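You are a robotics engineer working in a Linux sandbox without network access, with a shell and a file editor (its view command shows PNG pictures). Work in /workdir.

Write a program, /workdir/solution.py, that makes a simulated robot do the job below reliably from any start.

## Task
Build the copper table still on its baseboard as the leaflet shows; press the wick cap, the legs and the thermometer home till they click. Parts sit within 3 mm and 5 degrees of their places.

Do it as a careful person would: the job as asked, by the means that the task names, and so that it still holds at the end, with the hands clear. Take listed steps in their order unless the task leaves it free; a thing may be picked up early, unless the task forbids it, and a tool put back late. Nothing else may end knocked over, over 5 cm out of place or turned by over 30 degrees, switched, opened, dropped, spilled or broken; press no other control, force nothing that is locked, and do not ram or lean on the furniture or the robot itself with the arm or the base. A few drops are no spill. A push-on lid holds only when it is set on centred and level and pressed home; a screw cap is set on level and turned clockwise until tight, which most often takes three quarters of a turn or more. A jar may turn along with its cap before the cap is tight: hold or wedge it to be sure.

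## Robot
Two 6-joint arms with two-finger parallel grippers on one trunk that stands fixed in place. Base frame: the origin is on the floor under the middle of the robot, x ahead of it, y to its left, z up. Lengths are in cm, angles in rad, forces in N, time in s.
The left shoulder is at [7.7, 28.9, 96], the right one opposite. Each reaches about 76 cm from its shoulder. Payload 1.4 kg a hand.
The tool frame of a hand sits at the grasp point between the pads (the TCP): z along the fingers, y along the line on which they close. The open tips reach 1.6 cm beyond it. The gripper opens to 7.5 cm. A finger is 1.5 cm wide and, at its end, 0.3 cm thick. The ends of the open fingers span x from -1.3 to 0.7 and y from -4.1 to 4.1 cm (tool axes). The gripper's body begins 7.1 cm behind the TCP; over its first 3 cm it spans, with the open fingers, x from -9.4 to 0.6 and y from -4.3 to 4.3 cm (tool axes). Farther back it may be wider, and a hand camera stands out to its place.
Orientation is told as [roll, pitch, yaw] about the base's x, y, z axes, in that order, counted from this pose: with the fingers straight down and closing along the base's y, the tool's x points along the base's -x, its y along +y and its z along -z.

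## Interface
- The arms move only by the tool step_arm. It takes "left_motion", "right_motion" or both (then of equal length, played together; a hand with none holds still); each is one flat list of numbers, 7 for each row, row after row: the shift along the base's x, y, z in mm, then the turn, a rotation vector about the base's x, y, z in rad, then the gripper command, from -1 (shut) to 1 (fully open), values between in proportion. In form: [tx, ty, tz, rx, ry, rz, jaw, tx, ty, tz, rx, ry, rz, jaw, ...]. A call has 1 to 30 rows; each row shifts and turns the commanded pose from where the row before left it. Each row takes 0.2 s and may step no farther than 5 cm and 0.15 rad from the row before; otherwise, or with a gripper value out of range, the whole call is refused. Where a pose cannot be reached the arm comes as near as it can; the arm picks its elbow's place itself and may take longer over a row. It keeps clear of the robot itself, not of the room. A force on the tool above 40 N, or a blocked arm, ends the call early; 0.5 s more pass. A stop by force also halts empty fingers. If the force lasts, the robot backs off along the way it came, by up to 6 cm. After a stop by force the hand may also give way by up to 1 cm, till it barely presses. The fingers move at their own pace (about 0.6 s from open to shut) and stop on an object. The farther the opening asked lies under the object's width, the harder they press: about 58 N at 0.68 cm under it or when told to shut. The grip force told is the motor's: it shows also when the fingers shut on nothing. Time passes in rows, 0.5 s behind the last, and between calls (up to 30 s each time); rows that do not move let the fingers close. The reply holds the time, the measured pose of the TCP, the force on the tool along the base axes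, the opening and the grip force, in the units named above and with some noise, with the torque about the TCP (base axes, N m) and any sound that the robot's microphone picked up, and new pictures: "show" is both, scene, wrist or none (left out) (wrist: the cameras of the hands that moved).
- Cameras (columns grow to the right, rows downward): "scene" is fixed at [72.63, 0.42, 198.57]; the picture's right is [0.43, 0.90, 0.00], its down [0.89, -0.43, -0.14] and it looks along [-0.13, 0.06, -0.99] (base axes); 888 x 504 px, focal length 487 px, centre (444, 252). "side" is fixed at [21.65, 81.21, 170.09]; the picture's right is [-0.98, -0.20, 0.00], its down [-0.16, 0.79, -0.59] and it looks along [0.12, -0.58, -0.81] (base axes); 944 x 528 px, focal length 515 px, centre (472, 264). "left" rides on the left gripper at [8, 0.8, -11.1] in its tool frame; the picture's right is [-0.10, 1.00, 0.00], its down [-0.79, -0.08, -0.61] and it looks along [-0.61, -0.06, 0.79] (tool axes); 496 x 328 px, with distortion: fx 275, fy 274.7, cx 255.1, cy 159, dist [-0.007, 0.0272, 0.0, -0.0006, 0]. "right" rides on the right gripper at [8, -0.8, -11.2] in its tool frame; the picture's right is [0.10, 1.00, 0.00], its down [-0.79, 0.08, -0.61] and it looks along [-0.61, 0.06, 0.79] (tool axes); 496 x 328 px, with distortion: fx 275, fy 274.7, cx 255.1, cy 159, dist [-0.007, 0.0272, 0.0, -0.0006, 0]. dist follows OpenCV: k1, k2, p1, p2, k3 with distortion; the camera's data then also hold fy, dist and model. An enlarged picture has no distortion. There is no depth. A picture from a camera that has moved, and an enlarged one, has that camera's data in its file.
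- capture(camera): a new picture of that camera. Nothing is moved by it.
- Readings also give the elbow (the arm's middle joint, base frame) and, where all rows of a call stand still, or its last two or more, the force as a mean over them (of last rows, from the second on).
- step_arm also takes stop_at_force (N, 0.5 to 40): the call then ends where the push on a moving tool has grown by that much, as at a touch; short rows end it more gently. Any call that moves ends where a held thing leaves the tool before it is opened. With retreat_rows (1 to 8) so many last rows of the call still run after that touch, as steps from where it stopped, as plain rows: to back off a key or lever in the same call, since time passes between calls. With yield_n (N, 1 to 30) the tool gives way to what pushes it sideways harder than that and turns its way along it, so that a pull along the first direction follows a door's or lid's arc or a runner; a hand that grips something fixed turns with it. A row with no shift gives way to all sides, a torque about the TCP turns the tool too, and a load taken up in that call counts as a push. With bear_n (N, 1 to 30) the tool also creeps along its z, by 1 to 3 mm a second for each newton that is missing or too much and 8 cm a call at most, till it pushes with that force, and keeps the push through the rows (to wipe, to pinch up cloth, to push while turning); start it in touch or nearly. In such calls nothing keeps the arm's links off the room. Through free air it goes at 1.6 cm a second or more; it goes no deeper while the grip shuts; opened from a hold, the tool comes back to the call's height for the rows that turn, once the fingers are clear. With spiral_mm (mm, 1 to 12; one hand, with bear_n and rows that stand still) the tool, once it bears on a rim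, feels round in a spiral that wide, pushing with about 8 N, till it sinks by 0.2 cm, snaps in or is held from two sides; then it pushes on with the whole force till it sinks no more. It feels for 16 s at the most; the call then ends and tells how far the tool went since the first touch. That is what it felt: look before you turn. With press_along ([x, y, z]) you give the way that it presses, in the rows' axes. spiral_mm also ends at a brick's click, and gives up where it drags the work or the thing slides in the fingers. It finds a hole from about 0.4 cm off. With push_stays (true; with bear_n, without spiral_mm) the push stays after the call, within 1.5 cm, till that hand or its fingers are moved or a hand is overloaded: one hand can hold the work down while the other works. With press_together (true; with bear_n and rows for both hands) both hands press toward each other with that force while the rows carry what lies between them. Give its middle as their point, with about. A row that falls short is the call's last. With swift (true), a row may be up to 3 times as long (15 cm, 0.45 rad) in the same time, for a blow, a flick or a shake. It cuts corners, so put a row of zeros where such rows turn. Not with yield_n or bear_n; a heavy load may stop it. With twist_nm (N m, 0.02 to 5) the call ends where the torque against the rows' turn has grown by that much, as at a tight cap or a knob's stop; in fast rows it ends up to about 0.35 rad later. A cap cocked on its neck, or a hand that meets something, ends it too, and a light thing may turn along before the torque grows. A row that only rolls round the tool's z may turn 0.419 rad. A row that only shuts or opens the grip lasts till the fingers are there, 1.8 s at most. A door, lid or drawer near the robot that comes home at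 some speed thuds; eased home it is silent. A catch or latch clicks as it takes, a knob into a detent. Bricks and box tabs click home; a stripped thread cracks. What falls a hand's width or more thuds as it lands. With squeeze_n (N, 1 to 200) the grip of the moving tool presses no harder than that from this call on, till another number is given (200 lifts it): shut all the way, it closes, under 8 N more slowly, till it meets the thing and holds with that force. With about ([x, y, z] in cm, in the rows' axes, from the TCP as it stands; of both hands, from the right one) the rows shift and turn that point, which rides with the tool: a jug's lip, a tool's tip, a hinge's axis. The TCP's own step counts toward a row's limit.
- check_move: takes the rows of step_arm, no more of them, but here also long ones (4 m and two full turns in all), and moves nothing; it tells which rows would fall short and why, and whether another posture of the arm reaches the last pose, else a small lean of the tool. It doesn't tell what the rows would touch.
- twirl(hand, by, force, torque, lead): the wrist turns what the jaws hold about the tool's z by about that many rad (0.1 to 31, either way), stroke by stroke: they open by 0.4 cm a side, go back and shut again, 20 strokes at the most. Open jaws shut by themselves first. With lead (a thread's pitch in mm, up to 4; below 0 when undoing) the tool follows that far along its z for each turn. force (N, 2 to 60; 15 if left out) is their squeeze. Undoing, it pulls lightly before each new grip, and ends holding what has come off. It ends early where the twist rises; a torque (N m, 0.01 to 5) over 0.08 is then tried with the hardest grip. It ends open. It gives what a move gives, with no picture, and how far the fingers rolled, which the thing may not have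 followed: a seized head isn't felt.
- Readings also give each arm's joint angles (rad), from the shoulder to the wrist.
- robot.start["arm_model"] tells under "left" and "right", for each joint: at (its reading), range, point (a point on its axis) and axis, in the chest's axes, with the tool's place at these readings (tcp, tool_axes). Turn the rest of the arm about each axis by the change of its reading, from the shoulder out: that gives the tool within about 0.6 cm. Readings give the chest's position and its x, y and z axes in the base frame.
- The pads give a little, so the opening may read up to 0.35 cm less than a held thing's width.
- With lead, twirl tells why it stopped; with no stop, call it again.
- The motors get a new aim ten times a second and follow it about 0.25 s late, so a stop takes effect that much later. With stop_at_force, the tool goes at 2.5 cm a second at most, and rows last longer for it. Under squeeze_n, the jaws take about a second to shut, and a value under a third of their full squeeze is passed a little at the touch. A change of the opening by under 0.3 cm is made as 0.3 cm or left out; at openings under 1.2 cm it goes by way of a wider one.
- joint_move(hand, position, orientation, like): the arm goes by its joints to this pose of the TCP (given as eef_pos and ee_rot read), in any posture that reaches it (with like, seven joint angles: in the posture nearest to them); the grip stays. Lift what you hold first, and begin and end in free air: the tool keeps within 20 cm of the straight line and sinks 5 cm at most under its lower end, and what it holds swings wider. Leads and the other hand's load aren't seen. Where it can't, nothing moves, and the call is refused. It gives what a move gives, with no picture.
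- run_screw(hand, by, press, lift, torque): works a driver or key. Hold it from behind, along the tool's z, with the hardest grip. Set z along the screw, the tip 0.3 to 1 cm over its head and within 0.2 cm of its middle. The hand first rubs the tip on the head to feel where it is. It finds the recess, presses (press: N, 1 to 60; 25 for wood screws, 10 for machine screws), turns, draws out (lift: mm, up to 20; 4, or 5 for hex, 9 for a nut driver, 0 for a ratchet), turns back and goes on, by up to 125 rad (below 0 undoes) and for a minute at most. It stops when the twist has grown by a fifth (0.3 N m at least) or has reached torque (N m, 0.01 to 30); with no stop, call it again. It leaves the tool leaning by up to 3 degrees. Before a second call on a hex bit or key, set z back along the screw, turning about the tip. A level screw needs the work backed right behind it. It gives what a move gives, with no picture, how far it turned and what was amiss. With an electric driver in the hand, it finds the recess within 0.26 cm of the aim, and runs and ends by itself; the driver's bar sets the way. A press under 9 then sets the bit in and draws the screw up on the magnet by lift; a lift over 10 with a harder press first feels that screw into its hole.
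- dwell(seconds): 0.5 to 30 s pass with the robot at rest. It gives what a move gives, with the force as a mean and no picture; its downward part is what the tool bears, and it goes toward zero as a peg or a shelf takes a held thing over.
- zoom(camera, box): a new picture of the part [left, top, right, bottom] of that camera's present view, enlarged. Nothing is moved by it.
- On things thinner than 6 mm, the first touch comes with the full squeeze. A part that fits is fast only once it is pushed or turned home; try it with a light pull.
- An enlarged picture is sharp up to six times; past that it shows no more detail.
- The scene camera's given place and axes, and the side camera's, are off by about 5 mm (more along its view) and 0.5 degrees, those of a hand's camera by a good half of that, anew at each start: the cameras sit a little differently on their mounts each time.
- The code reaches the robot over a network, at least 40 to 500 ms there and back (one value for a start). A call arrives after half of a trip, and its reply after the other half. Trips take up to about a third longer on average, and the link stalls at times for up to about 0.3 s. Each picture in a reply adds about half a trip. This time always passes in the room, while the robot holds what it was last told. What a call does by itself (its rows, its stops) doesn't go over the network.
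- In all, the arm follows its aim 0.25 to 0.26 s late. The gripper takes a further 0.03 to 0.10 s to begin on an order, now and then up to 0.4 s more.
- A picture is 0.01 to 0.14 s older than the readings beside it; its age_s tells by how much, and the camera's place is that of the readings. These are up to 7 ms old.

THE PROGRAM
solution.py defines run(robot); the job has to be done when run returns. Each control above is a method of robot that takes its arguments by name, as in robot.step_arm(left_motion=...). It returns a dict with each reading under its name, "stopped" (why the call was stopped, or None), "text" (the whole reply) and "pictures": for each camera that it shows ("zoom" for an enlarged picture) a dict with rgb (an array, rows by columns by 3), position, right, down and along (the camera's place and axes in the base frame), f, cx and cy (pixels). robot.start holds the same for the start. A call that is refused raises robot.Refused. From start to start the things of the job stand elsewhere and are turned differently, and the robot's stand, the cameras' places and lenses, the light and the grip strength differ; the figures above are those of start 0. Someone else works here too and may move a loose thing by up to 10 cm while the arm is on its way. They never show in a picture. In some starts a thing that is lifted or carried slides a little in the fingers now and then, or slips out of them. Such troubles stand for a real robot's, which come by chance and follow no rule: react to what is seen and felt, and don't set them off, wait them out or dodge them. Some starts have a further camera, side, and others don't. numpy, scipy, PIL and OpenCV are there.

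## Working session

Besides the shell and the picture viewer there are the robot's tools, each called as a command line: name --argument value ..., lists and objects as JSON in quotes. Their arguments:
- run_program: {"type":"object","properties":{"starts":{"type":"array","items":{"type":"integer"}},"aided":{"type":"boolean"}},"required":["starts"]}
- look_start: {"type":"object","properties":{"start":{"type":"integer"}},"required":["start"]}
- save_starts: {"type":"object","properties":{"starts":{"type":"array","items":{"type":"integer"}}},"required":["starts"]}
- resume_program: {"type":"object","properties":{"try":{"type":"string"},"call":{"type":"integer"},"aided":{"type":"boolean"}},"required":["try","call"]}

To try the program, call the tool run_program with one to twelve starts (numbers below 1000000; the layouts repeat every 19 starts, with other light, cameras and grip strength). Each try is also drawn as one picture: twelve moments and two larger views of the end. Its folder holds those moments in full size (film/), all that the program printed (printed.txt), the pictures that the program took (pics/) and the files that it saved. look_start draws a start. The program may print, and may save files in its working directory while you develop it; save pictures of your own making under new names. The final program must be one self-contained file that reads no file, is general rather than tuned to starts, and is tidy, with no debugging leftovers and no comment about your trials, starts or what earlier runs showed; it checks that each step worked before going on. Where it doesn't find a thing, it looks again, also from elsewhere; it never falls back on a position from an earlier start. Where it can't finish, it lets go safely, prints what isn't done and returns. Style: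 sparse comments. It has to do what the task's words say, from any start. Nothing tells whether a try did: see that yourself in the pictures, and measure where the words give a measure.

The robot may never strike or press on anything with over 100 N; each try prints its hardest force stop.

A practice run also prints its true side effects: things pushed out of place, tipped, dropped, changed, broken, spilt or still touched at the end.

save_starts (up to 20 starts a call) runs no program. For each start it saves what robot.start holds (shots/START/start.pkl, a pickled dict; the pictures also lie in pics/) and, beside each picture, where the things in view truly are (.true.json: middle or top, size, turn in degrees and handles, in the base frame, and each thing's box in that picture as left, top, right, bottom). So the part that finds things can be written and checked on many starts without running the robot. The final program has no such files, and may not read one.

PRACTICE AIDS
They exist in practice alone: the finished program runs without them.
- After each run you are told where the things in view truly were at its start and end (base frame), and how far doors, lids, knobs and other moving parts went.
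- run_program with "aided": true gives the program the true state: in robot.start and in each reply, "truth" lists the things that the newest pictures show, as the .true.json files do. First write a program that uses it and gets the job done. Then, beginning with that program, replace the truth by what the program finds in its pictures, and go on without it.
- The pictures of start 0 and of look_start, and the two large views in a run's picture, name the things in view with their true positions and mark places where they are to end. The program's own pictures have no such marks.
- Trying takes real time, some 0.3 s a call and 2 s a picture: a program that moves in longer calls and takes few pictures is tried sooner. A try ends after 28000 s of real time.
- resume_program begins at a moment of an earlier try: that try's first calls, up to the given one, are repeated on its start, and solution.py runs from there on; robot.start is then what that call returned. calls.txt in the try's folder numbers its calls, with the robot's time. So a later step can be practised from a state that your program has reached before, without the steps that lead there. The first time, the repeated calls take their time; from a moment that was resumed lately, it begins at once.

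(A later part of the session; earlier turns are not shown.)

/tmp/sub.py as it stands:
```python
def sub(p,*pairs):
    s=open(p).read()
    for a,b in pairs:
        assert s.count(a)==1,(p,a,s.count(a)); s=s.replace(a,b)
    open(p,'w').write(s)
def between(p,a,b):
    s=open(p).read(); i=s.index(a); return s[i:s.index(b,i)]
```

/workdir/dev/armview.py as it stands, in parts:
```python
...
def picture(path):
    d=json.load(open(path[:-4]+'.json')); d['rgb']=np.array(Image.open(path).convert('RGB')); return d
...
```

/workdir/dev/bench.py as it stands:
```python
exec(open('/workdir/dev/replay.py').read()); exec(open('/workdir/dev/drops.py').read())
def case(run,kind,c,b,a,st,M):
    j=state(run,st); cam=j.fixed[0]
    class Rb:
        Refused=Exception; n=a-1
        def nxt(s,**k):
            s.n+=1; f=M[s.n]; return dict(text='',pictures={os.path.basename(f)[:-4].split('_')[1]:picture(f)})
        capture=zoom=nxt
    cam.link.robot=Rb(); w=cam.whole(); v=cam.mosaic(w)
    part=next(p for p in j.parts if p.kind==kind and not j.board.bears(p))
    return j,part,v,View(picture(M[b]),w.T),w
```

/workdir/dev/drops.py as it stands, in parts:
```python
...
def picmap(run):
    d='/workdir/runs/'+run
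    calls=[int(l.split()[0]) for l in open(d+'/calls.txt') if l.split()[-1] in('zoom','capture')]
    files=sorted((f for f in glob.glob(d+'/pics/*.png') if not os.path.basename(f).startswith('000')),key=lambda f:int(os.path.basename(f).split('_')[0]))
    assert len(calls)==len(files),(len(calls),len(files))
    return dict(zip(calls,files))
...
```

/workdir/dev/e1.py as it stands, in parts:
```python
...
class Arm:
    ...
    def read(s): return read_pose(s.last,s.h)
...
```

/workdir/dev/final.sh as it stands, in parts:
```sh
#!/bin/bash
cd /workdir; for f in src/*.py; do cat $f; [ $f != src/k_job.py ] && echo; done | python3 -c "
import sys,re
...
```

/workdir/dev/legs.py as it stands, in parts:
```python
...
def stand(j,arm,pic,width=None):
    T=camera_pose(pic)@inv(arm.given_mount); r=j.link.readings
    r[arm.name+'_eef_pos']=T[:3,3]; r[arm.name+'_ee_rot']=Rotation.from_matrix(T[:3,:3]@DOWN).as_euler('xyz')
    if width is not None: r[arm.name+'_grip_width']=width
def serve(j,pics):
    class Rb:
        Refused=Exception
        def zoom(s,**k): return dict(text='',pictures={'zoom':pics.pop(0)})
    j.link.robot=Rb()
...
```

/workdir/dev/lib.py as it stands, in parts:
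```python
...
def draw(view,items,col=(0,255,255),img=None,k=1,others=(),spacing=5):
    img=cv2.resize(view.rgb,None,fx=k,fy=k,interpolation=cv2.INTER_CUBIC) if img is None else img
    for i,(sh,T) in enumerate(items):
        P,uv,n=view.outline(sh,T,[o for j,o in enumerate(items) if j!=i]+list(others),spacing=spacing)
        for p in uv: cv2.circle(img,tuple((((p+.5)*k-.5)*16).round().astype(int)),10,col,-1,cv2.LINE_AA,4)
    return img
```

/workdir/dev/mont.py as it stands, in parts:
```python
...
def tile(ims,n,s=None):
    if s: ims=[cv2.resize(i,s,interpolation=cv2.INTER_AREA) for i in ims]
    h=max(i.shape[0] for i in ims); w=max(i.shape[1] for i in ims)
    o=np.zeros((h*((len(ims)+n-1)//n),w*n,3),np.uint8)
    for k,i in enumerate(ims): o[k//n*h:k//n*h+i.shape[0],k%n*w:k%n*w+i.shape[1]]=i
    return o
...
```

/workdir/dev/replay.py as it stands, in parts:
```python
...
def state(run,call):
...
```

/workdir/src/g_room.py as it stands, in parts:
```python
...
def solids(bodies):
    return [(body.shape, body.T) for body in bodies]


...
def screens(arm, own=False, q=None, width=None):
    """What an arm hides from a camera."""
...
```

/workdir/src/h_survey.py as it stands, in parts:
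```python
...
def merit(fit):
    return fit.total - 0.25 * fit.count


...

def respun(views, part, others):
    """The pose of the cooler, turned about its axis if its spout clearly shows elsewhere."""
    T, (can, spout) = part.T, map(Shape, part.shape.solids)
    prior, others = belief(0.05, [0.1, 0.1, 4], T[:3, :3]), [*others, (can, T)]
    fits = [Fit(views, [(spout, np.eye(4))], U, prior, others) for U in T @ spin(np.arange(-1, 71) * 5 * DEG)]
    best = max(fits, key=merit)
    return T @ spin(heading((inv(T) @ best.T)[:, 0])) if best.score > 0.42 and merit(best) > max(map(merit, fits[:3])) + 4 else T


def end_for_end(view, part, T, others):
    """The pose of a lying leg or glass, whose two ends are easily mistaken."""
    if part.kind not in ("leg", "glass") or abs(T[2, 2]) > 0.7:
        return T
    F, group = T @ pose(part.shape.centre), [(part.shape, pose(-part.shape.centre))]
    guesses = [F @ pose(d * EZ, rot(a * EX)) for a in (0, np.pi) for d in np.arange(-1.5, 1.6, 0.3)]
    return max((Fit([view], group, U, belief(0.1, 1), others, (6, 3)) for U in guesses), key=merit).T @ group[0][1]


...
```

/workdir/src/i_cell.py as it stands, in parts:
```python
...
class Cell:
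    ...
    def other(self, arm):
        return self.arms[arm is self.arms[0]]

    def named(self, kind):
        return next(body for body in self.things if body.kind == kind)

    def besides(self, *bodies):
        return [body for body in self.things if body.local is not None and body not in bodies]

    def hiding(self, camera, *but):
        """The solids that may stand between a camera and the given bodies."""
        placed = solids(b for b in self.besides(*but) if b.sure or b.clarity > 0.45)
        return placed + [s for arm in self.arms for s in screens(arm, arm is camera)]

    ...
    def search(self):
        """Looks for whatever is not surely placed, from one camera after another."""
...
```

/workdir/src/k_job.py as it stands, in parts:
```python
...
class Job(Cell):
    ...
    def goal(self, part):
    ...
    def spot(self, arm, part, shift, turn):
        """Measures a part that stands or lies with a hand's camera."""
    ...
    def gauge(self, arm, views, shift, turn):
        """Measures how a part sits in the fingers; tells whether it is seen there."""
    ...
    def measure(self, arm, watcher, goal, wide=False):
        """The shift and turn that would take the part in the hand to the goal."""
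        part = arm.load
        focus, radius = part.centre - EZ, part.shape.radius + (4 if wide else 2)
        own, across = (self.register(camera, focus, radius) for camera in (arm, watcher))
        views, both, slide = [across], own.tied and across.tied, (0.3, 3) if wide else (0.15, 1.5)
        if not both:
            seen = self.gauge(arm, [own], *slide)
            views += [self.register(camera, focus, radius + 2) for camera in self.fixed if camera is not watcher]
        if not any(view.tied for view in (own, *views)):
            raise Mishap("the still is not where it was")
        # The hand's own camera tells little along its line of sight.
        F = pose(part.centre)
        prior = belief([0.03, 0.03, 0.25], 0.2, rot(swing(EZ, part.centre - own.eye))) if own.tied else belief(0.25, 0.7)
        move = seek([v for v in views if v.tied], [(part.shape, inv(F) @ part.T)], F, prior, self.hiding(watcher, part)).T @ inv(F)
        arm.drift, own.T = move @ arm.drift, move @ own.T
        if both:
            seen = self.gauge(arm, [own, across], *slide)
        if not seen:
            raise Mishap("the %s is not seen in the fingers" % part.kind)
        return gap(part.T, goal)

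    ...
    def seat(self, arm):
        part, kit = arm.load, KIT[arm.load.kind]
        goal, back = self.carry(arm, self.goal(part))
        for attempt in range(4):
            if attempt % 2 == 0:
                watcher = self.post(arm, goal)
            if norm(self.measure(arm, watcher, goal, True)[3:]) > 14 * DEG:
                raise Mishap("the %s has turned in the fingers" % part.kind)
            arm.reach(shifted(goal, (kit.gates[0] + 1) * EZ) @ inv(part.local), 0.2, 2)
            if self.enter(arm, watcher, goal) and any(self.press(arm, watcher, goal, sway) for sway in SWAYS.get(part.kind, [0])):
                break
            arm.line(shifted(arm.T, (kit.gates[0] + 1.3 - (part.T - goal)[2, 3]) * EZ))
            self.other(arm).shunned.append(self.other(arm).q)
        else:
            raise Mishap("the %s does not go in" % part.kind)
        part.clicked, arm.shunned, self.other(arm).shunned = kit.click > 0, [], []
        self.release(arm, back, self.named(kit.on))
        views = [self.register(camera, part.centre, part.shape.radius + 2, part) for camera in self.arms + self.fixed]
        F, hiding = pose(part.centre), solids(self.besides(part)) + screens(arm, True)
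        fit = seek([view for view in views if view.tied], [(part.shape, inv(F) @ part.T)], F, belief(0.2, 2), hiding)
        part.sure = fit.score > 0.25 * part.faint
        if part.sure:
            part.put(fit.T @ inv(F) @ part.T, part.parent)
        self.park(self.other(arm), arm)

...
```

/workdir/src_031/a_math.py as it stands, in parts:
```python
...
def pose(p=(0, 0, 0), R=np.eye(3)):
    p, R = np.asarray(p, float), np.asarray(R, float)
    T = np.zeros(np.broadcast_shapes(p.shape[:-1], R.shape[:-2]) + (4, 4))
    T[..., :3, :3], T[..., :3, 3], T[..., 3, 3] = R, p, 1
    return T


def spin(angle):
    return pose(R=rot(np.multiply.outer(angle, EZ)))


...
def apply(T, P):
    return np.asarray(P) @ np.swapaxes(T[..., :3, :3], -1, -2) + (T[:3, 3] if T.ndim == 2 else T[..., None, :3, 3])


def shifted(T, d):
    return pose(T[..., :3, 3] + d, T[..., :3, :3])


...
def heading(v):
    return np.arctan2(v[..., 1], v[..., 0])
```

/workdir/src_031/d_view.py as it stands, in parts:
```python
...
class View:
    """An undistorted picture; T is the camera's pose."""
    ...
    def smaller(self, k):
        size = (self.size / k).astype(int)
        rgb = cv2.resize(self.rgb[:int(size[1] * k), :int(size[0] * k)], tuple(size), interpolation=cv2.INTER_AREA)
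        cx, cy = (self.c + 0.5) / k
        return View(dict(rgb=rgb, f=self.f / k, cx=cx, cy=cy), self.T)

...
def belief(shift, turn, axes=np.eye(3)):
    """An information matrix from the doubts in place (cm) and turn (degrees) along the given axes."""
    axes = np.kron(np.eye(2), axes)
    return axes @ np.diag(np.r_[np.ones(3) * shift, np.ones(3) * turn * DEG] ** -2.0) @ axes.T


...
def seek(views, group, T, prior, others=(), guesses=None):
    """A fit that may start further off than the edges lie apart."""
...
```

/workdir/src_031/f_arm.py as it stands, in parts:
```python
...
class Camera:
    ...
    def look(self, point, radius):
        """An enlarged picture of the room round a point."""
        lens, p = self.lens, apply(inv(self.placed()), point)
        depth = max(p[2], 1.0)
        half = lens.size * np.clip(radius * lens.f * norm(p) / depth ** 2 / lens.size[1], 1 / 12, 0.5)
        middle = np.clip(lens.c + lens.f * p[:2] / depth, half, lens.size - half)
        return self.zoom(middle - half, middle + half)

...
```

```bash
cd /workdir; cat > dev/heads.py <<'EOF'
exec(open('/workdir/dev/legs.py').read())
def headcase(run,kind='head'):
    L=open('/workdir/runs/%s/log.txt'%run).read().split('\n')
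    for i,l in enumerate(L):
        if 'STEP %s 0'%kind not in l: continue
        c=dict(run=run,st=int(l[1:].split()[0]),ev=[],kind=kind); regs=[]
        for l in L[i+1:]:
            if not l.startswith('['): continue
            n=int(l[1:].split()[0])
            if 'set down' in l or 'MISHAP' in l: return None
            m=re.search(r'choose %s \S+ (\w+)'%kind,l)
            if m: c['arm']=m[1]
            if 'spot '+kind in l: c['ev'].append(('spot',n))
            if 'took '+kind in l: c['w']=float(l.split()[5])
            if '  post ' in l: c['ev'].append(('post',l.split()[-1]))
            if 'gauge '+kind in l and not any(e[0]=='post' for e in c['ev']) and ('gauge',n) not in c['ev']: c['ev'].append(('gauge',n))
            if ' register ' in l: regs.append(n)
            if '   measure [' in l: c['ev'].append(('measure',regs)); regs=[]
            if 'SEATED' in l: c['ev'].append(('seat',regs))
            if 'glance' in l: c['glance']=n; return c
def scan(views,part,others,angles):
    T,(can,spout)=part.T,map(Shape,part.shape.solids)
    return [Fit(views,[(spout,np.eye(4))],T@spin(a*DEG),belief(0.02,[0.1,0.1,0.2],T[:3,:3]),[*others,(can,T)],(3,)) for a in angles]
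def play(c,each=None,most=99):
    j=state(c['run'],c['st']); M=picmap(c['run']); arm=j.arms[c['arm']=='right']; other=j.other(arm); part=j.named(c['kind']); spots=0; gauges=0; ms=0
    for what,n in c['ev']:
        if what=='spot':
            pic=picture(M[n]); stand(j,arm,pic,c['w']+1.4); serve(j,[pic]); j.spot(arm,part,*((0.5,3) if spots==0 else (0.15,1))); spots+=1
        elif what=='gauge':
            if gauges==0:
                held=inv(arm.T)@part.T; z=KIT[part.kind].pads[0][0]
                if part.kind=='head': held=shifted(held,PAD-apply(held,z*EZ))
                part.parent,part.local,part.width,arm.load=arm,held,c['w'],part
            pic=picture(M[n]); stand(j,arm,pic,c['w']); serve(j,[pic]); v=arm.look(part.centre,5)
            j.gauge(arm,[v],*((0.25,4) if gauges==0 else (0.4,8))); gauges+=1
            if each: each('gauge',j,arm,part,[v])
        elif what=='post': watcher=next(x for x in j.arms+j.fixed if x.name==n); wide=True
        elif what=='measure':
            pics=[picture(M[k]) for k in n]; stand(j,arm,pics[0],c['w'])
            if watcher is other: stand(j,other,pics[1],7.5)
            got=[]; reg=j.register
            def register(*a,**k):
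                if not pics:
                    v=got[-1]; v=View(dict(rgb=v.rgb,f=v.f,cx=v.c[0]+.5,cy=v.c[1]+.5),v.T); v.tied=False; return v
                got.append(reg(*a,**k)); return got[-1]
            j.register=register; serve(j,pics); d=j.measure(arm,watcher,j.goal(part),wide); wide=False; del j.register
            if each: each('measure',j,arm,part,got)
            ms+=1
            if ms>=most: break
    return j
EOF
cat > /tmp/t33.py <<'EOF'
import sys; sys.argv=['x']
exec(open('/workdir/dev/heads.py').read())
c=headcase('030_start85'); A=np.arange(-10,10.1,1); print('      ',' '.join('%3d'%a for a in A))
def each(what,j,arm,part,views):
    print(what,gap(j.goal(part),part.T)[3:]/DEG,'local yaw',np.degrees(heading(inv(part.local)[:,1])))
    for i,v in enumerate(views):
        fs=scan([v],part,solids(j.besides(part))+screens(arm,i==0),A); print('  %d %3d'%(i,fs[10].count),' '.join('%3d'%(100*f.score) for f in fs))
play(c,each,3)
EOF
python3 /tmp/t33.py
```

```text
       -10  -9  -8  -7  -6  -5  -4  -3  -2  -1   0   1   2   3   4   5   6   7   8   9  10
gauge [ -0.99   0.87 -12.46] local yaw -119.56590491206327
  0 103  23  24  30  25  24  19  21  23  25  29  35  36  24  24  25  24  21  21  19  16  17
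gauge [-3.2   0.45 -3.83] local yaw -118.77319093133103
  0 105  25  29  34  22  23  17  16  22  28  30  38  37  29  26  23  22  18  20  17  14  14
measure [-2.25 -0.17 -3.1 ] local yaw -118.57674934126061
  0 105  23  28  32  21  21  16  16  21  26  30  38  38  28  26  24  23  16  19  16  11  13
  1  78   8  10  10   7   9  14   6   6  14  30  34  27  21  20  25  22  19  23  23  19  14
  2  71   2   3   3   5   8  24  20  16  15  52  69  56  19   9  11  25  10   6   3   1   0
  3   0   0   0   0   0   0   0   0   0   0   0   0   0   0   0   0   0   0   0   0   0   0
measure [-0.58  0.53 -5.46] local yaw -118.48985058324251
  0 105  26  30  33  22  21  16  16  21  26  28  38  37  30  26  24  23  17  21  14  12  12
  1  92   8   9   8   5  15  15   9  11  15  35  36  25  22  19  23  23  15  19  17  14  12
  2  70   1   1   1   2  10  19  15  19  16  54  66  53  18   9  11  18   8   6   2   0   1
  3   0   0   0   0   0   0   0   0   0   0   0   0   0   0   0   0   0   0   0   0   0   0
measure [-0.28  0.25 -5.26] local yaw -118.43928070059724
  0 105  22  31  34  21  23  17  15  21  26  30  39  38  31  25  24  20  15  21  14  10  10
  1  92   8  10   8   5  14  12   6   9  16  35  35  24  20  19  24  22  17  20  20  17  13
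  2  58   0   1   1   1  10  19  15  24  19  56  71  52  21   5  12  18   6   6   2   1   0
  3   0   0   0   0   0   0   0   0   0   0   0   0   0   0   0   0   0   0   0   0   0   0
```

```bash
cd /workdir; sed -n 1,112p src/b_shapes.py
```

```text
# ---------------------------------------------------------------- solids: their outlines and what they hide

class Lathe:
    """A turned solid. Its (r, z) profile runs anticlockwise; `skip` lists corners that show no edge."""

    def __init__(self, profile, at=(0, 0), skip=(), lines=(), clear=False, notch=0.0):
        self.rz, self.at = np.array(profile, float), np.array([*at, 0.0])
        self.skip, self.lines, self.clear, self.notch = skip, lines, clear, notch
        self.d = np.roll(self.rz, -1, 0) - self.rz
        self.n = unit(self.d[:, ::-1] * [1, -1])

    def edges(self, eye, step):
        eye = eye - self.at
        rho, side = np.hypot(*eye[:2]), heading(eye)
        P, D = [], []

        def circle(r, z, keep):
            k = max(10, int(6.3 * r / step))
            a = (np.arange(k) + 0.5) * 2 * np.pi / k
            a = a[keep(rho * np.cos(a - side) - r, eye[2] - z) & (np.abs(wrap(a)) >= self.notch)]
            P.append(np.c_[r * np.cos(a), r * np.sin(a), np.full(len(a), z)])
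            D.append(np.c_[-np.sin(a), np.cos(a), 0 * a])

        for i, ((r, z), d, n) in enumerate(zip(self.rz, self.d, self.n)):
            m = self.n[i - 1]
            if r > 0 and i not in self.skip:
                join = np.logical_or if n @ m < 0.75 else np.logical_xor
                circle(r, z, lambda u, w: join(n[0] * u + n[1] * w > 0, m[0] * u + m[1] * w > 0) | self.clear)
            if n[0] > 1e-3 and r + d[0] / 2 > 0:
                c = (r - n[1] * (eye[2] - z) / n[0]) / (rho + 1e-9)
                k = int(norm(d) / step + 0.6)
                if abs(c) < 1 and k:
                    s = self.rz[i] + np.outer((np.arange(k) + 0.5) / k, d)
                    for a in (side + np.arccos(c), side - np.arccos(c)):
                        frame = np.array([[np.cos(a), np.sin(a), 0], EZ])
                        P.append(s @ frame)
                        D.append(np.tile(unit(d) @ frame, (k, 1)))
        for r, z in self.lines:
            circle(r, z, lambda u, w: (u > 0) | self.clear)
        return np.concatenate(P) + self.at, np.concatenate(D)

    def hides(self, P, eye):
        if self.clear:
            return np.zeros(len(P), bool)
        V, far, P = unit(eye - P), norm(eye - P, axis=1)[:, None], P - self.at
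        (r, z), (dr, dz) = self.rz.T, self.d.T
        dz = np.where(np.abs(dz) < 1e-3, 1e-3, dz)
        u, w = r + (P[:, 2:] - z) * dr / dz, V[:, 2:] * dr / dz
        a = (V[:, :2] ** 2).sum(1)[:, None] - w * w
        b = (V[:, :2] * P[:, :2]).sum(1)[:, None] - u * w
        disc = b * b - a * ((P[:, :2] ** 2).sum(1)[:, None] - u * u)
        hit = False
        for sign in (-1, 1):
            t = (sign * np.sqrt(np.abs(disc)) - b) / (a + 1e-12)
            s = (P[:, 2:] + t * V[:, 2:] - z) / dz
            hit = hit | (disc > 1e-9) & (t > 0.04) & (t < far) & (s >= 0) & (s <= 1) & (r + dr / 2 > 0)
        return hit.any(1)

    def surface(self, step):
        out = []
        for p, d in zip(self.rz, self.d):
            k = int(norm(d) / step) + 1
            for r, z in p + np.outer((np.arange(k) + 0.5) / k, d):
                a = np.linspace(0, 2 * np.pi, int(6.3 * r / step) + 3, endpoint=False) + z
                if r > 0:
                    out.append(np.c_[r * np.cos(a), r * np.sin(a), 0 * a + z])
        return np.concatenate(out) + self.at

    def pieces(self):
        a = np.arange(16) * np.pi / 8
        rings = [np.c_[r * np.cos(a), r * np.sin(a), 0 * a + z] + self.at for r, z in self.rz]
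        return [np.r_[p, q] for p, q in zip(rings, rings[1:])]


class Tube:
    def __init__(self, path, radius):
        self.p, self.r = np.array(path, float)[:-1], radius
        self.d = np.diff(path, axis=0)

    def axis(self, step):
        run = np.r_[0, np.cumsum(norm(self.d, axis=1))]
        s = np.arange(step / 2, run[-1], step)
        i = np.searchsorted(run, s) - 1
        D = unit(self.d[i])
        return self.p[i] + D * (s - run[i])[:, None], D

    def edges(self, eye, step):
        P, D = self.axis(step)
        side = np.cross(D, unit(eye - P))
        ok = norm(side, axis=1) > 0.45
        P, D, side = P[ok], D[ok], unit(side[ok]) * self.r
        return np.r_[P + side, P - side], np.r_[D, D]

    def hides(self, P, eye):
        V = unit(eye - P)
        vd, dd = V @ self.d.T, (self.d ** 2).sum(1)
        vw = V @ self.p.T - (V * P).sum(1)[:, None]
        dw = (self.p * self.d).sum(1) - P @ self.d.T
        s = np.clip((vd * vw - dw) / (dd - vd * vd + 1e-9), 0, 1)
        t = vw + s * vd
        ww = (self.p ** 2).sum(1) - 2 * P @ self.p.T + (P ** 2).sum(1)[:, None]
        between = (t > 0) & (t < norm(eye - P, axis=1)[:, None])
        return ((ww + 2 * s * dw + s * s * dd - t * t < (0.93 * self.r) ** 2) & between).any(1)

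    def surface(self, step):
        P = self.axis(step)[0]
        return np.concatenate([P + self.r * v for v in AXES])

    def pieces(self):
        return [np.r_[p + self.r * AXES, p + d + self.r * AXES] for p, d in zip(self.p, self.d)]
```

```bash
cd /workdir; python3 - <<'EOF'
exec(open('/workdir/dev/sub.py').read())
sub('src/h_survey.py',(between('src/h_survey.py','def respun','def end_for_end'),'''def respun(views, part, others):
    """The pose of the cooler or the head, turned about its axis if its spout clearly shows elsewhere."""
    T, (can, spout) = part.T, map(Shape, part.shape.solids)
    turns, least = (np.arange(72) * 5, 0.42) if part.kind == "cooler" else (np.r_[:18:2, -16:0:2], 0.28)
    prior, others = belief(0.05, [0.1, 0.1, 4], T[:3, :3]), [*others, (can, T)]
    fits = [Fit(views, [(spout, np.eye(4))], U, prior, others) for U in T @ spin(turns * DEG)]
    best = max(fits, key=merit)
    return T @ spin(heading((inv(T) @ best.T)[:, 0])) if best.score > least and merit(best) > merit(fits[0]) + 4 else T


'''))
sub('src/k_job.py',('''        move = seek([v for v in views if v.tied], [(part.shape, inv(F) @ part.T)], F, prior, self.hiding(watcher, part)).T @ inv(F)
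''','''        views, hiding = [view for view in views if view.tied], self.hiding(watcher, part)
        if part.kind == "head":
            part.put(respun(views + [own] * own.tied, part, hiding), arm)
        move = seek(views, [(part.shape, inv(F) @ part.T)], F, prior, hiding).T @ inv(F)
'''),
('''        F, hiding = pose(part.centre), solids(self.besides(part)) + screens(arm, True)
        fit = seek([view for view in views if view.tied], [(part.shape, inv(F) @ part.T)], F, belief(0.2, 2), hiding)
''','''        F, views, hiding = pose(part.centre), [view for view in views if view.tied], solids(self.besides(part)) + screens(arm, True)
        if kit.turns == 1:
            part.put(respun(views, part, hiding), part.parent)
        fit = seek(views, [(part.shape, inv(F) @ part.T)], F, belief(0.2, 2), hiding)
'''))
EOF
cat > /tmp/t34.py <<'EOF'
import sys; k=int(sys.argv[1]); sys.argv=['x']
exec(open('/workdir/dev/heads.py').read())
runs=sorted(os.path.basename(os.path.dirname(f)) for f in glob.glob('/workdir/runs/0[23][0-9]*/log.txt'))
runs=[r for r in runs if int(r[:3])>=28][::-1]
for run in runs[k::2]:
    c=headcase(run)
    if not c or 'w' not in c: continue
    L=open('/workdir/runs/%s/log.txt'%run).read().split('\n'); ms=[n for w,n in c['ev'] if w=='measure']
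    old=[float(l.rstrip(']').split()[-1]) for n in ms[:3] for l in L if l.startswith('[%d '%n[-1]) and '   measure [' in l]
    res=[]
    for push in (0,5,-5):
        out=[]; 
        def each(what,j,arm,part,views):
            if what=='measure': out.append('%.1f'%(gap(j.goal(part),part.T)[5]/DEG))
            elif push and not getattr(j,'pushed',0) and sum(e[0]=='gauge' for e in c['ev'])<=1+getattr(j,'gs',0): part.local=part.local@spin(push*DEG); j.pushed=1
            j.gs=getattr(j,'gs',0)+1
        play(c,each,3); res.append(' '.join(out))
    print(run,'views',len(ms[0]),'old',old,'| new',' | '.join(res),flush=True)
EOF
for p in 0 1; do python3 /tmp/t34.py $p > /tmp/o$p.txt 2>&1 & done; wait; cat /tmp/o0.txt /tmp/o1.txt
```

```text
Traceback (most recent call last):
  File "/tmp/t34.py", line 17, in <module>
    play(c,each,3); res.append(' '.join(out))
    ~~~~^^^^^^^^^^
  File "<string>", line 46, in play
  File "<string>", line 32, in new
  File "/workdir/src/k_job.py", line 220, in measure
    part.put(respun(views + [own] * own.tied, part, hiding), arm)
                            ~~~~~~^~~~~~~~~~
TypeError: can't multiply sequence by non-int of type 'numpy.bool'
030_start86 views 2 old [-0.6, 0.1, -0.1] | new -0.6 0.1 -0.1 | 0.7 0.9 0.5 | -1.5 -0.3 -0.4
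Traceback (most recent call last):
  File "/tmp/t34.py", line 17, in <module>
    play(c,each,3); res.append(' '.join(out))
    ~~~~^^^^^^^^^^
  File "<string>", line 46, in play
  File "<string>", line 32, in new
  File "/workdir/src/k_job.py", line 220, in measure
    part.put(respun(views + [own] * own.tied, part, hiding), arm)
                            ~~~~~~^~~~~~~~~~
TypeError: can't multiply sequence by non-int of type 'numpy.bool'
```

```bash
cd /workdir; python3 - <<'EOF'
exec(open('/workdir/dev/sub.py').read())
sub('src/k_job.py',('views + [own] * own.tied,','[own, *views] if own.tied else views,'))
EOF
for p in 0 1; do timeout 560 python3 /tmp/t34.py $p > /tmp/o$p.txt 2>&1 & done; wait; cat /tmp/o0.txt /tmp/o1.txt
```

```text
030_start87 views 4 old [0.4, -0.2, -0.2] | new 0.5 -0.2 -0.2 | 0.7 -0.2 -0.2 | 0.4 -0.2 -0.2
030_start85 views 4 old [1.9, -0.7, -0.7] | new -3.1 -5.5 -5.3 | -2.8 -5.4 -5.3 | -2.9 -5.5 -5.3
030_start81 views 4 old [0.0, -0.1, -0.1] | new -0.0 -0.1 -0.1 | 1.6 0.1 -0.1 | 0.0 -0.2 -0.2
029_start79 views 4 old [0.3, -0.0, -0.2] | new 0.3 -0.1 -0.2 | 0.3 -0.1 -0.2 | 0.3 -0.0 -0.1
029_start77 views 4 old [-0.4, 0.3, 0.1] | new -0.4 0.3 0.1 | -0.3 0.3 0.1 | -1.1 0.4 0.3
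029_start75 views 4 old [-0.1, -0.3, 0.4] | new -0.1 -0.3 0.4 | 0.6 -0.1 0.5 | -0.1 -0.2 0.5
029_start73 views 4 old [0.1, -0.1, 0.2] | new 0.1 -0.1 0.2 | 0.3 -0.1 0.2 | 0.1 -0.0 0.2
028_start69 views 4 old [0.4, -0.3, -0.3] | new 0.5 -0.3 -0.3 | 4.8 -0.3 -0.3 | -0.0 -0.2 -0.3
028_start65 views 4 old [0.2, 0.5, 0.6] | new 0.3 0.5 0.5 | 4.5 -0.1 0.2 | 0.7 0.3 0.5
030_start86 views 2 old [-0.6, 0.1, -0.1] | new -0.6 0.1 -0.1 | 0.7 0.9 0.5 | -1.5 -0.3 -0.4
030_start84 views 4 old [0.2, 0.5, 0.6] | new 0.3 0.5 0.5 | -3.9 -3.1 -2.7 | -2.7 -2.1 -1.8
030_start82 views 4 old [0.0, -0.0, 0.5] | new 0.1 -0.0 0.5 | 0.2 -0.1 0.4 | 0.1 -0.0 0.5
030_start80 views 4 old [1.3, -0.3, -0.3] | new -3.4 -4.9 -5.0 | -3.6 -4.9 -4.9 | -3.5 -4.9 -5.0
029_start78 views 4 old [0.4, -0.5, -0.1] | new 0.4 -0.5 -0.2 | 0.6 -0.5 -0.2 | 0.4 -0.5 -0.2
029_start76 views 4 old [0.2, 0.1, 0.2] | new 0.3 0.1 0.1 | 0.6 0.2 0.2 | 0.2 0.1 0.2
029_start74 views 4 old [0.1, 0.5, 0.1] | new 0.1 0.5 0.1 | 0.4 0.5 0.1 | 0.2 0.5 0.1
029_start72 views 4 old [-0.7, 0.3, -0.1] | new -0.7 0.3 -0.1 | -0.4 0.2 -0.2 | -0.5 0.2 -0.2
028_start68 views 4 old [-0.0, 0.2, -0.1] | new -0.1 0.2 -0.1 | 0.2 0.2 -0.1 | -0.0 0.2 -0.1
028_start66 views 4 old [1.3, -0.6, -0.2] | new 1.3 -0.6 -0.2 | -0.6 -0.6 -0.2 | 0.8 -0.6 -0.2
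```

```bash
cd /workdir; sed -n '/STEP head/,/STEP thermo/p' runs/030_start80/log.txt | grep -v "seek#\|trim" | cut -c1-150 | head -60; cat > /tmp/t33.py <<'EOF'
import sys; run,push=sys.argv[1],float(sys.argv[2]); sys.argv=['x']
exec(open('/workdir/dev/heads.py').read())
c=headcase(run); A=np.arange(-10,10.1,1); print('      ',' '.join('%3d'%a for a in A)); ims=[]
def each(what,j,arm,part,views):
    if what=='gauge': part.local=part.local@spin(push*DEG*(not ims)); ims.append(0) if len([e for e in c['ev'] if e[0]=='gauge'])==1 else None
    print(what,gap(j.goal(part),part.T)[3:]/DEG,'local yaw',np.degrees(heading(inv(part.local)[:,1])),[v.tied for v in views if hasattr(v,'tied')])
    if what=='measure':
      for i,v in enumerate(views):
        fs=scan([v],part,solids(j.besides(part))+screens(arm,i==0),A); print('  %d %3d'%(i,fs[10].count),' '.join('%3d'%(100*f.score) for f in fs))
      cv2.imwrite('/workdir/pics/m.jpg',tile([draw(v,[(part.shape,part.T)],spacing=7) for v in views],2)[...,::-1])
play(c,each,2)
EOF
python3 /tmp/t33.py 030_start84 2.5
```

```text
[746 1292s] STEP head 0 real 2377 cpu 543 mem 330
[746 1292s]   choose head 0.88 right lean 48 z 8.7
[758 1318s]   took head w 2.18 local [ 1.7 -0.1  0.2 -3.  -1.8 -1.4]
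[760 1324s]   carried head w 2.18 lean 45
[761 1330s]   post left
[765 1330s]    measure [-0.  -6.6 41.3 -1.6  0.1  1.3]
[773 1351s]    measure [-4.5 -3.1 40.6 -1.1  0.4 -0.3]
[778 1362s]    measure [-1.1 -0.4 37.1 -0.8 -0.4 -0.3]
[783 1370s]    measure [-0.3 -0.2 37.7 -0.7 -0.5 -0.2]
[786 1378s]    lower True 1.47 F [2.6, 2.0, -0.9]
[791 1381s]    measure [ 1.7  0.5 18.7 -0.8 -0.4 -5. ]
[797 1394s]    measure [ 2.   0.3 18.6  0.6 -0.3 -0.6]
[802 1403s]    measure [ 0.9 -1.1 16.2  0.3 -0.1 -0.4]
[807 1411s]    measure [-0.3 -0.2 16.1  0.5  0.1  0.1]
[812 1423s]    lower True 1.61 F [2.7, 2.4, 1.0]
[816 1423s]    measure [ 0.4 -0.  -0.1  0.6  0.  -0. ]
[816 1423s]   enter True
[817 1433s]    bear 3 dev [-0.6 -1.4 -1.1  0.3  0.2  0.1] F [-0.1, 0.7, 3.8] [0.07, 0.08, 0.02] lean 45
[818 1434s]    bear 0 dev [ 0.5  0.6  1.1  0.1 -0.2  0.1] F [1.5, 1.1, -1.1] [0.03, 0.04, -0.03] lean 45
[822 1434s]    measure [ 0.4  0.2  0.   0.7 -0.1  0.1]
[822 1434s]   pressed True
[832 1464s] SEATED head [0.3 0.1 0.2] 0.97
[836 1464s]   glance leaf 0.77 base 0.53 bloc 0.77 ring 0.55 boil 0.60 head 0.48 cool 0.45 siev 0.49 burn 0.39 cap 0.00 coil 0.46 ther 0.25 leg 0.00 l
[838 1464s] STEP thermometer 0 real 2709 cpu 610 mem 330Traceback (most recent call last):
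  File "/tmp/t33.py", line 3, in <module>
    c=headcase(run); A=np.arange(-10,10.1,1); print('      ',' '.join('%3d'%a for a in A)); ims=[]
  File "<string>", line 3, in headcase
FileNotFoundError: [Errno 2] No such file or directory: '/workdir/runs/<function run at 0x7fc51a4a2f20>/log.txt'
```

```bash
cd /workdir; sed -i 's/run,push=sys.argv/RUN,push=sys.argv/; s/headcase(run)/headcase(RUN)/' /tmp/t33.py; python3 /tmp/t33.py 030_start84 5;  sed -n '/STEP head/,/STEP thermo/p' runs/030_start84/log.txt | grep -v "seek#\|trim" | cut -c1-150 | head -24
```

```text
       -10  -9  -8  -7  -6  -5  -4  -3  -2  -1   0   1   2   3   4   5   6   7   8   9  10
gauge [ 0.27  0.96 99.96] local yaw -65.03602750866611 []
gauge [-1.29  1.42  9.48] local yaw -69.07022596138012 []
measure [-1.27  1.93 10.5 ] local yaw -69.98083645639254 [np.False_, True, True, True]
  0 105  37  33  29  21  21  26  28  27  28  30  33  29  26  21  19  17  15  11  14   8  10
  1  90  23  24  27  31  34  34  32  26  22  20  20  20  19  16  15  17  18  16  15  19  22
  2  93   6   5   5   4   3   3   3   3   2   3   2   4   5   4   3   5   5   4   4   4   5
  3   0   0   0   0   0   0   0   0   0   0   0   0   0   0   0   0   0   0   0   0   0   0
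measure [-0.39  0.48 10.62] local yaw -70.03463829156306 [np.False_, True, True, True]
  0 104  39  33  31  19  21  28  22  29  29  31  34  28  28  21  16  18  14  10  11   6  15
  1  92  26  30  34  35  35  32  26  21  18  20  21  22  19  13  14  15  15  12  11  16  21
  2 108   5   4   4   4   3   3   3   3   3   2   1   2   2   3   5   4   4   4   4   5   3
  3   0   0   0   0   0   0   0   0   0   0   0   0   0   0   0   0   0   0   0   0   0   0
[814 1753s] STEP head 0 real 2966 cpu 753 mem 414
[814 1753s]   choose head 0.98 right lean 48 z 8.7
[824 1771s]   took head w 2.18 local [-0.6  0.3  0.  -0.  -0.3 -0.1]
[827 1778s]   carried head w 2.18 lean 46
[828 1784s]   post left
[832 1784s]    measure [-2.5  2.5 41.8 -0.6  1.   0.2]
[838 1799s]    measure [ 0.1 -0.7 39.2  0.6  0.   0.5]
[843 1807s]    measure [ 0.2 -0.5 35.1  0.9  0.2  0.6]
[845 1815s]    lower True 1.21 F [3.3, 2.3, -0.3]
[850 1817s]    measure [-0.9 -1.5 17.   0.7  0.4  0.8]
[855 1825s]    measure [-0.9 -0.3 17.4  1.2  0.6  0.7]
[860 1834s]    measure [ 1.7 -1.2 17.4  0.5 -0.5  0.2]
[865 1841s]    measure [-0.1  0.1 14.4  0.5 -0.3  0.7]
[869 1851s]    lower True 1.44 F [2.4, 1.7, 0.9]
[873 1851s]    measure [-0.5  0.8  1.4  0.3 -0.3  0.9]
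[873 1851s]   enter True
[874 1861s]    bear 3 dev [-1.1 -1.1 -1.5  0.1  0.  -0. ] F [-2.3, -1.4, -0.3] [0.07, -0.05, 0.05] lean 48
[875 1862s]    bear 0 dev [ 1.5  0.5  1.1  0.2 -0.4 -0.2] F [4.3, 2.8, 0.9] [-0.02, 0.06, -0.02] lean 48
[879 1862s]    measure [-0.5  0.7  0.2 -0.   0.3  0.2]
[879 1862s]   pressed True
[888 1891s] SEATED head [-0.7  1.1  0.1] 0.19
[890 1891s]   glance leaf 0.78 base 0.63 bloc 0.62 ring 0.60 boil 0.50 head 0.62 cool 0.67 siev 0.69 burn 0.57 cap 0.00 coil 0.47 **ther 0.00 leg 0.00
[904 1941s]   examined thermometer False [ 30.93 -13.78  75.8   -0.94   0.33   0.02]
[904 1941s]   find thermometer scene Changes UNSURE 0 [ 30.93 -13.78  75.8    0.02]
```

View /workdir/pics/m.jpg

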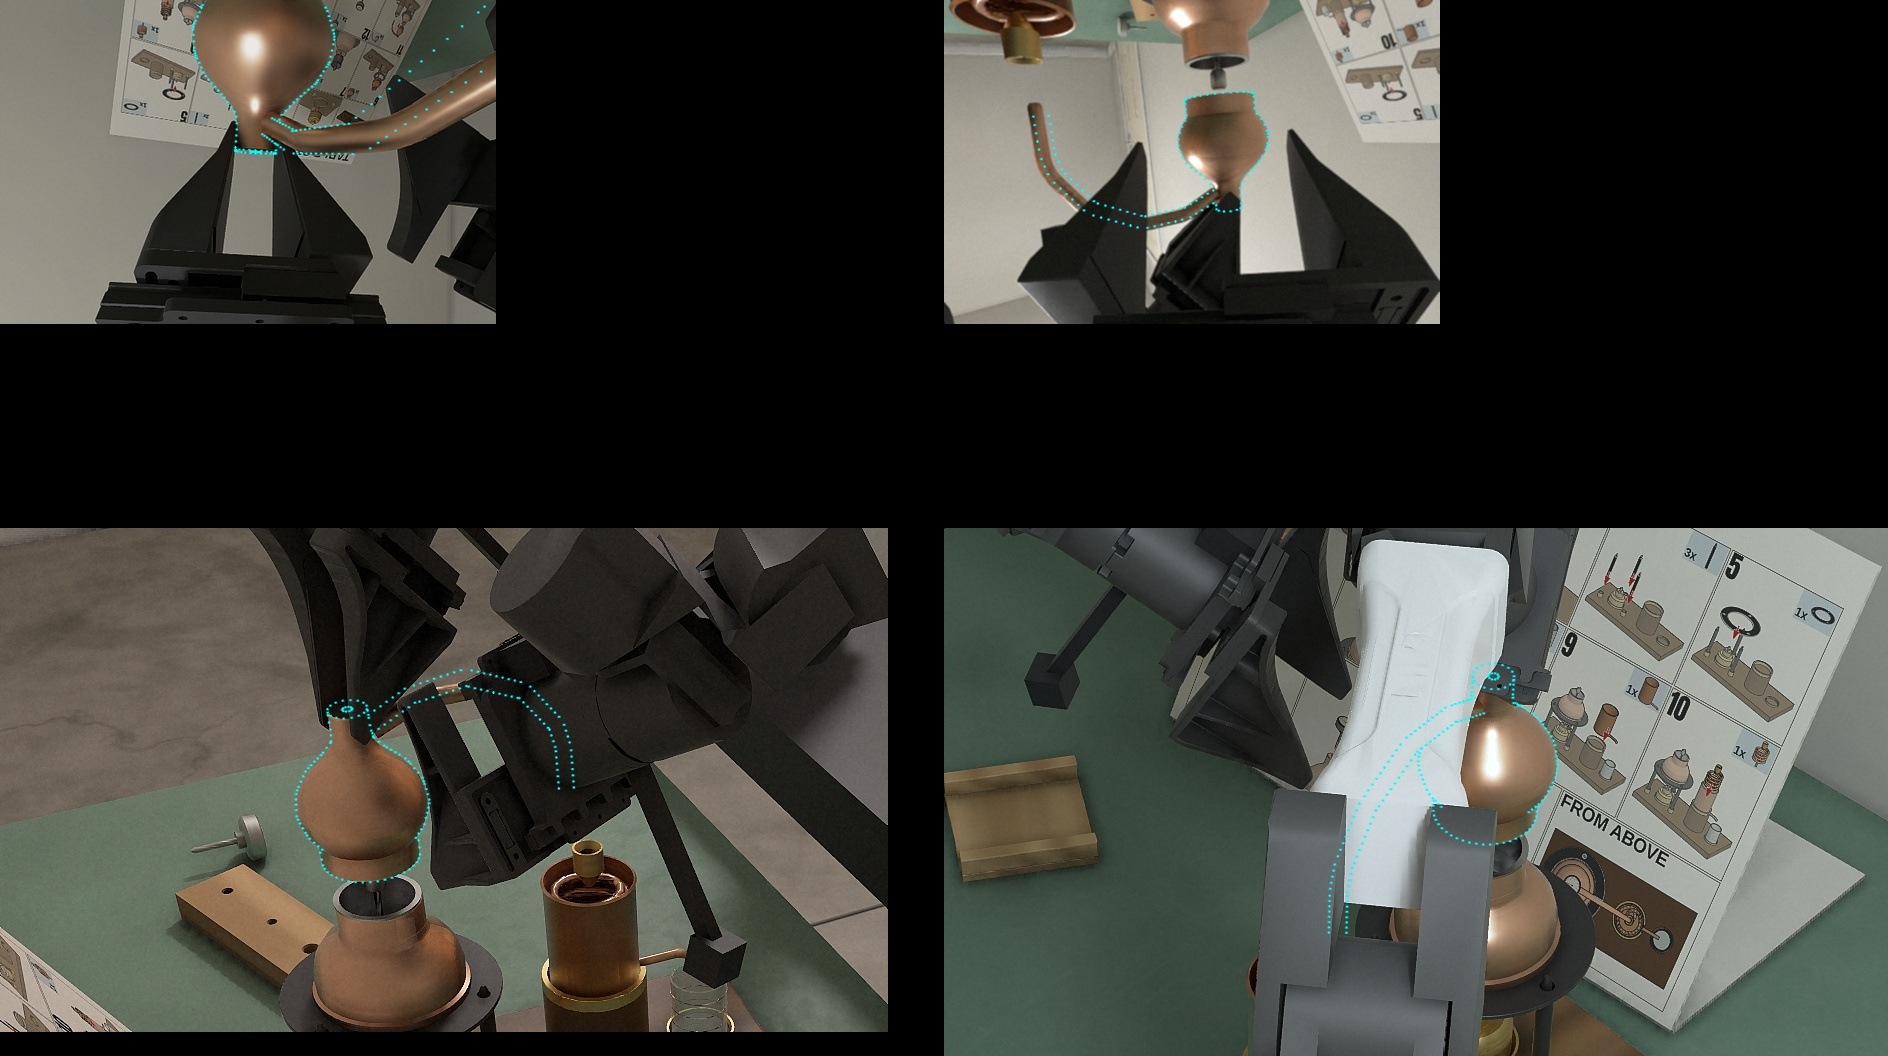

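```bash
cd /workdir; cat > /tmp/t35.py <<'EOF'
import sys; RUNS=sys.argv[1:]; sys.argv=['x']
exec(open('/workdir/dev/heads.py').read())
A=np.arange(-12,12.1,1); print('          ',' '.join('%3d'%a for a in A))
for RUN in RUNS:
  c=headcase(RUN); n=[0]
  def each(what,j,arm,part,views):
    if what=='measure':
      n[0]+=1
      if n[0]<2: return
      print(RUN,what,gap(j.goal(part),part.T)[3:]/DEG,[bool(v.tied) for v in views])
      for i,v in enumerate(views):
        px=norm(apply(part.T,[8,0,8])-v.eye)/v.f
        for want in ((0,0.06,0.1) if i==0 else (0,0.1)):
          k=max(1,want/px)
          if want and k==1: continue
          fs=scan([v.smaller(k)],part,j.hiding(None,part),A)
          if fs[12].count: print('  %d %.1f %3d'%(i,k,fs[12].count),' '.join('%3d'%(100*f.score) for f in fs))
  play(c,each,2)
EOF
python3 /tmp/t35.py 030_start84 030_start80 030_start85 > /tmp/o0.txt & python3 /tmp/t35.py 028_start69 028_start65 030_start86 > /tmp/o1.txt; wait; cat /tmp/o0.txt /tmp/o1.txt
```

```text
           -12 -11 -10  -9  -8  -7  -6  -5  -4  -3  -2  -1   0   1   2   3   4   5   6   7   8   9  10  11  12
030_start84 measure [0.6  0.04 0.49] [False, True, True, True]
  0 1.0  84  13  17  20  18  19  20  21  24  25  28  39  38  42  39  36  38  39  39  33  29  24  14  14  16  13
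  0 1.8  49  18  22  27  28  27  28  36  40  37  35  38  42  47  42  36  42  44  41  37  33  25  22  17  17  17
  0 2.9  29  28  34  38  36  41  42  45  47  46  49  52  57  62  56  51  42  40  39  41  41  35  28  24  28  28
  1 1.0  70  16  18  20  21  21  20  19  22  26  32  40  46  49  51  51  48  43  34  27  22  22  21  27  26  18
  1 1.3  54  18  19  22  23  25  28  31  35  42  47  55  58  62  62  63  60  53  45  35  27  22  21  22  22  19
  2 1.0   7  10   9   9   7   4   4   5   4   5   4   4   5   6  10   8   8   9   5   4   4   3   1   1   3   5
  2 1.7   4   5   5   4   3   2   2   1   1   1   1   0   0   0   0   2   4   5   1   2   3   2   3   3   3   6
030_start80 measure [-1.23  0.96 -4.89] [False, True, True, True]
  0 1.0  93  11  17  23  17  16  34  30  30  26  27  29  37  40  38  30  26  23  17  19  13  13  12  17  18  16
  0 1.9  49  11  12  20  18  34  32  38  42  35  39  37  47  50  41  38  35  30  27  25  19  16  16  18  19  20
  0 3.2  29   8  15  27  30  43  41  43  45  40  40  43  48  51  42  38  32  31  32  23  22  17  17  18  20  24
  1 1.0  66  19  16  16  16  10   6  17  16  12  15  18  40  48  36  32  27  24  34  22  19  20  18  15  13  11
  1 1.2  53  15  15  15  14  13  11  24  26  15  18  24  44  55  45  31  28  28  37  26  22  21  19  16  14  13
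  3 1.0 132   3   3   4   4   8   9  12  30  27  20  14  56  63  54  24  22  23  23   9  13  13   9  10   8   5
  3 1.9  69   7   8   9  11  14  17  21  32  31  18  16  40  67  52  11  19  28  29  19  20  23  18  16  13   6
030_start85 measure [-0.58  0.53 -5.46] [False, True, True, True]
  0 1.0 105   7  11  26  30  33  22  21  16  16  21  26  28  38  37  30  26  24  23  17  21  14  12  12  13  13
  0 2.0  53  10  13  35  31  39  36  23  29  24  32  35  42  51  43  37  35  31  25  27  27  21  18  17  20  21
  0 3.3  30   7   6  20  26  40  38  27  28  28  27  32  40  50  44  40  36  34  31  31  28  20  22  23  23  20
  1 1.0  69  16  15  14  16  13   8  21  22  13  15  20  43  45  32  28  25  29  29  19  22  21  15  11   9   8
  1 1.2  58  14  14  15  14  11  10  25  23  15  16  27  50  53  40  29  26  35  33  24  26  22  17  14  12   9
  2 1.0  70   2   0   1   1   1   2  10  19  15  19  16  54  66  53  18   9  11  18   8   6   2   0   1   2   1
  2 1.9  38   4   1   2   0   0   3  13  27  23  17  13  27  68  42  20   5  22  30  18  12   6   3   2   5   4
           -12 -11 -10  -9  -8  -7  -6  -5  -4  -3  -2  -1   0   1   2   3   4   5   6   7   8   9  10  11  12
028_start69 measure [ 0.88 -1.39 -0.25] [False, True, True, True]
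  0 1.0  49   0   1   0   1   0  14   7   9   5  10   6   7  47  24  12  18   9   6  15   9   8  12  11   3   8
  0 2.4  19   0   0   0   0   3  14  13  15   9  13  13  10  44  22  22  23   6  11  19  13   8  17  14   3  12
  0 4.0  12   0   2   0   0   3  10   7   7   6   8  12  10  18  13  13  17   5   9   9   8   4  12  10   7   9
  1 1.0  65   5   9  12  15  17  11   8   8   7   4  16  32  31  20  14  19  15  12  21  28  19  13  12  13  14
  1 1.2  53   8  11  14  18  16  11   8  11  12  13  25  40  40  27  19  22  19  16  25  33  25  17  15  15  15
  2 1.0  22   1   0   0   0   0   1   6  19  12  12  13   5  48  41  10  15   0   2   0   0   0   0   0   0   0
  2 1.8  11   1   2   1   0   0   2   5  11  22   7  15   9  17  22  11  10   1   0   0   0   0   0   0   0   0
  3 1.0 134   5   3   3   4   4   4   5  19  15  13   8  42  49  48  18  20  16  19   6   6   7   4   6   5   5
  3 1.9  71  11   7   8   9  12  14  16  29  29  20  17  38  62  47  18  17  22  25   8   7   7   7   8   6   5
028_start65 measure [-0.24 -0.5   0.55] [False, True, True, True]
  0 1.0  49  16  19  24  27  29  29  35  35  37  42  41  42  40  39  40  42  41  37  35  28  24  19  11  10  11
  0 1.7  30  31  32  34  37  41  44  44  40  43  44  46  44  44  46  49  53  51  53  48  41  32  24  19  18  18
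  0 2.8  18  28  29  27  28  32  35  37  42  41  42  43  44  48  49  48  57  56  50  48  52  45  40  33  32  26
  1 1.0  70  23  23  21  17  14  15  18  22  26  30  33  35  36  37  37  34  33  31  30  27  24  19  16  16  19
  1 1.3  53  24  24  23  21  21  26  30  34  36  40  42  44  43  43  44  43  41  39  35  34  31  24  20  18  18
  2 1.0  75   6   8   6  10  13  13  16  15  14  20  23  47  65  58  17  20  16  33  21  15   9   8   0   1   0
  2 1.8  41  10  10  12  14  18  18  22  24  19  27  19  46  67  41  22  22  25  38  32  19   9   3   0   0   0
  3 1.0  10   4   4   4   3   6   5   5   7   8  12  16  19  22  23  31  33  33  31  30  31  28  24  20  17  18
  3 1.9   6   9   9   9   9   8   9   9  10  11  11  15  15  15  15  12  18  17  17  17  16  16  16  16  14  20
030_start86 measure [-0.32 -0.27  0.12] [True, True]
  0 1.0  11   3   4   5   6   5   8   4   4   0   1  12  34  36  22   8   5   4   6  29  24  13   7  22  10  10
  0 1.3   7   3   4   4   4   4   4   5   2   3   2   9  20  26  26  15  11   5   5  32  24  16  11  25  13  13
  1 1.0  71  22  23  27  28  20  24  34  31  23  29  34  47  57  55  42  28  24  27  28  30  28  24  23  20  16
  1 1.4  52  19  20  24  26  20  26  37  37  31  37  49  59  64  58  44  33  26  25  27  29  31  28  26  25  25
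```

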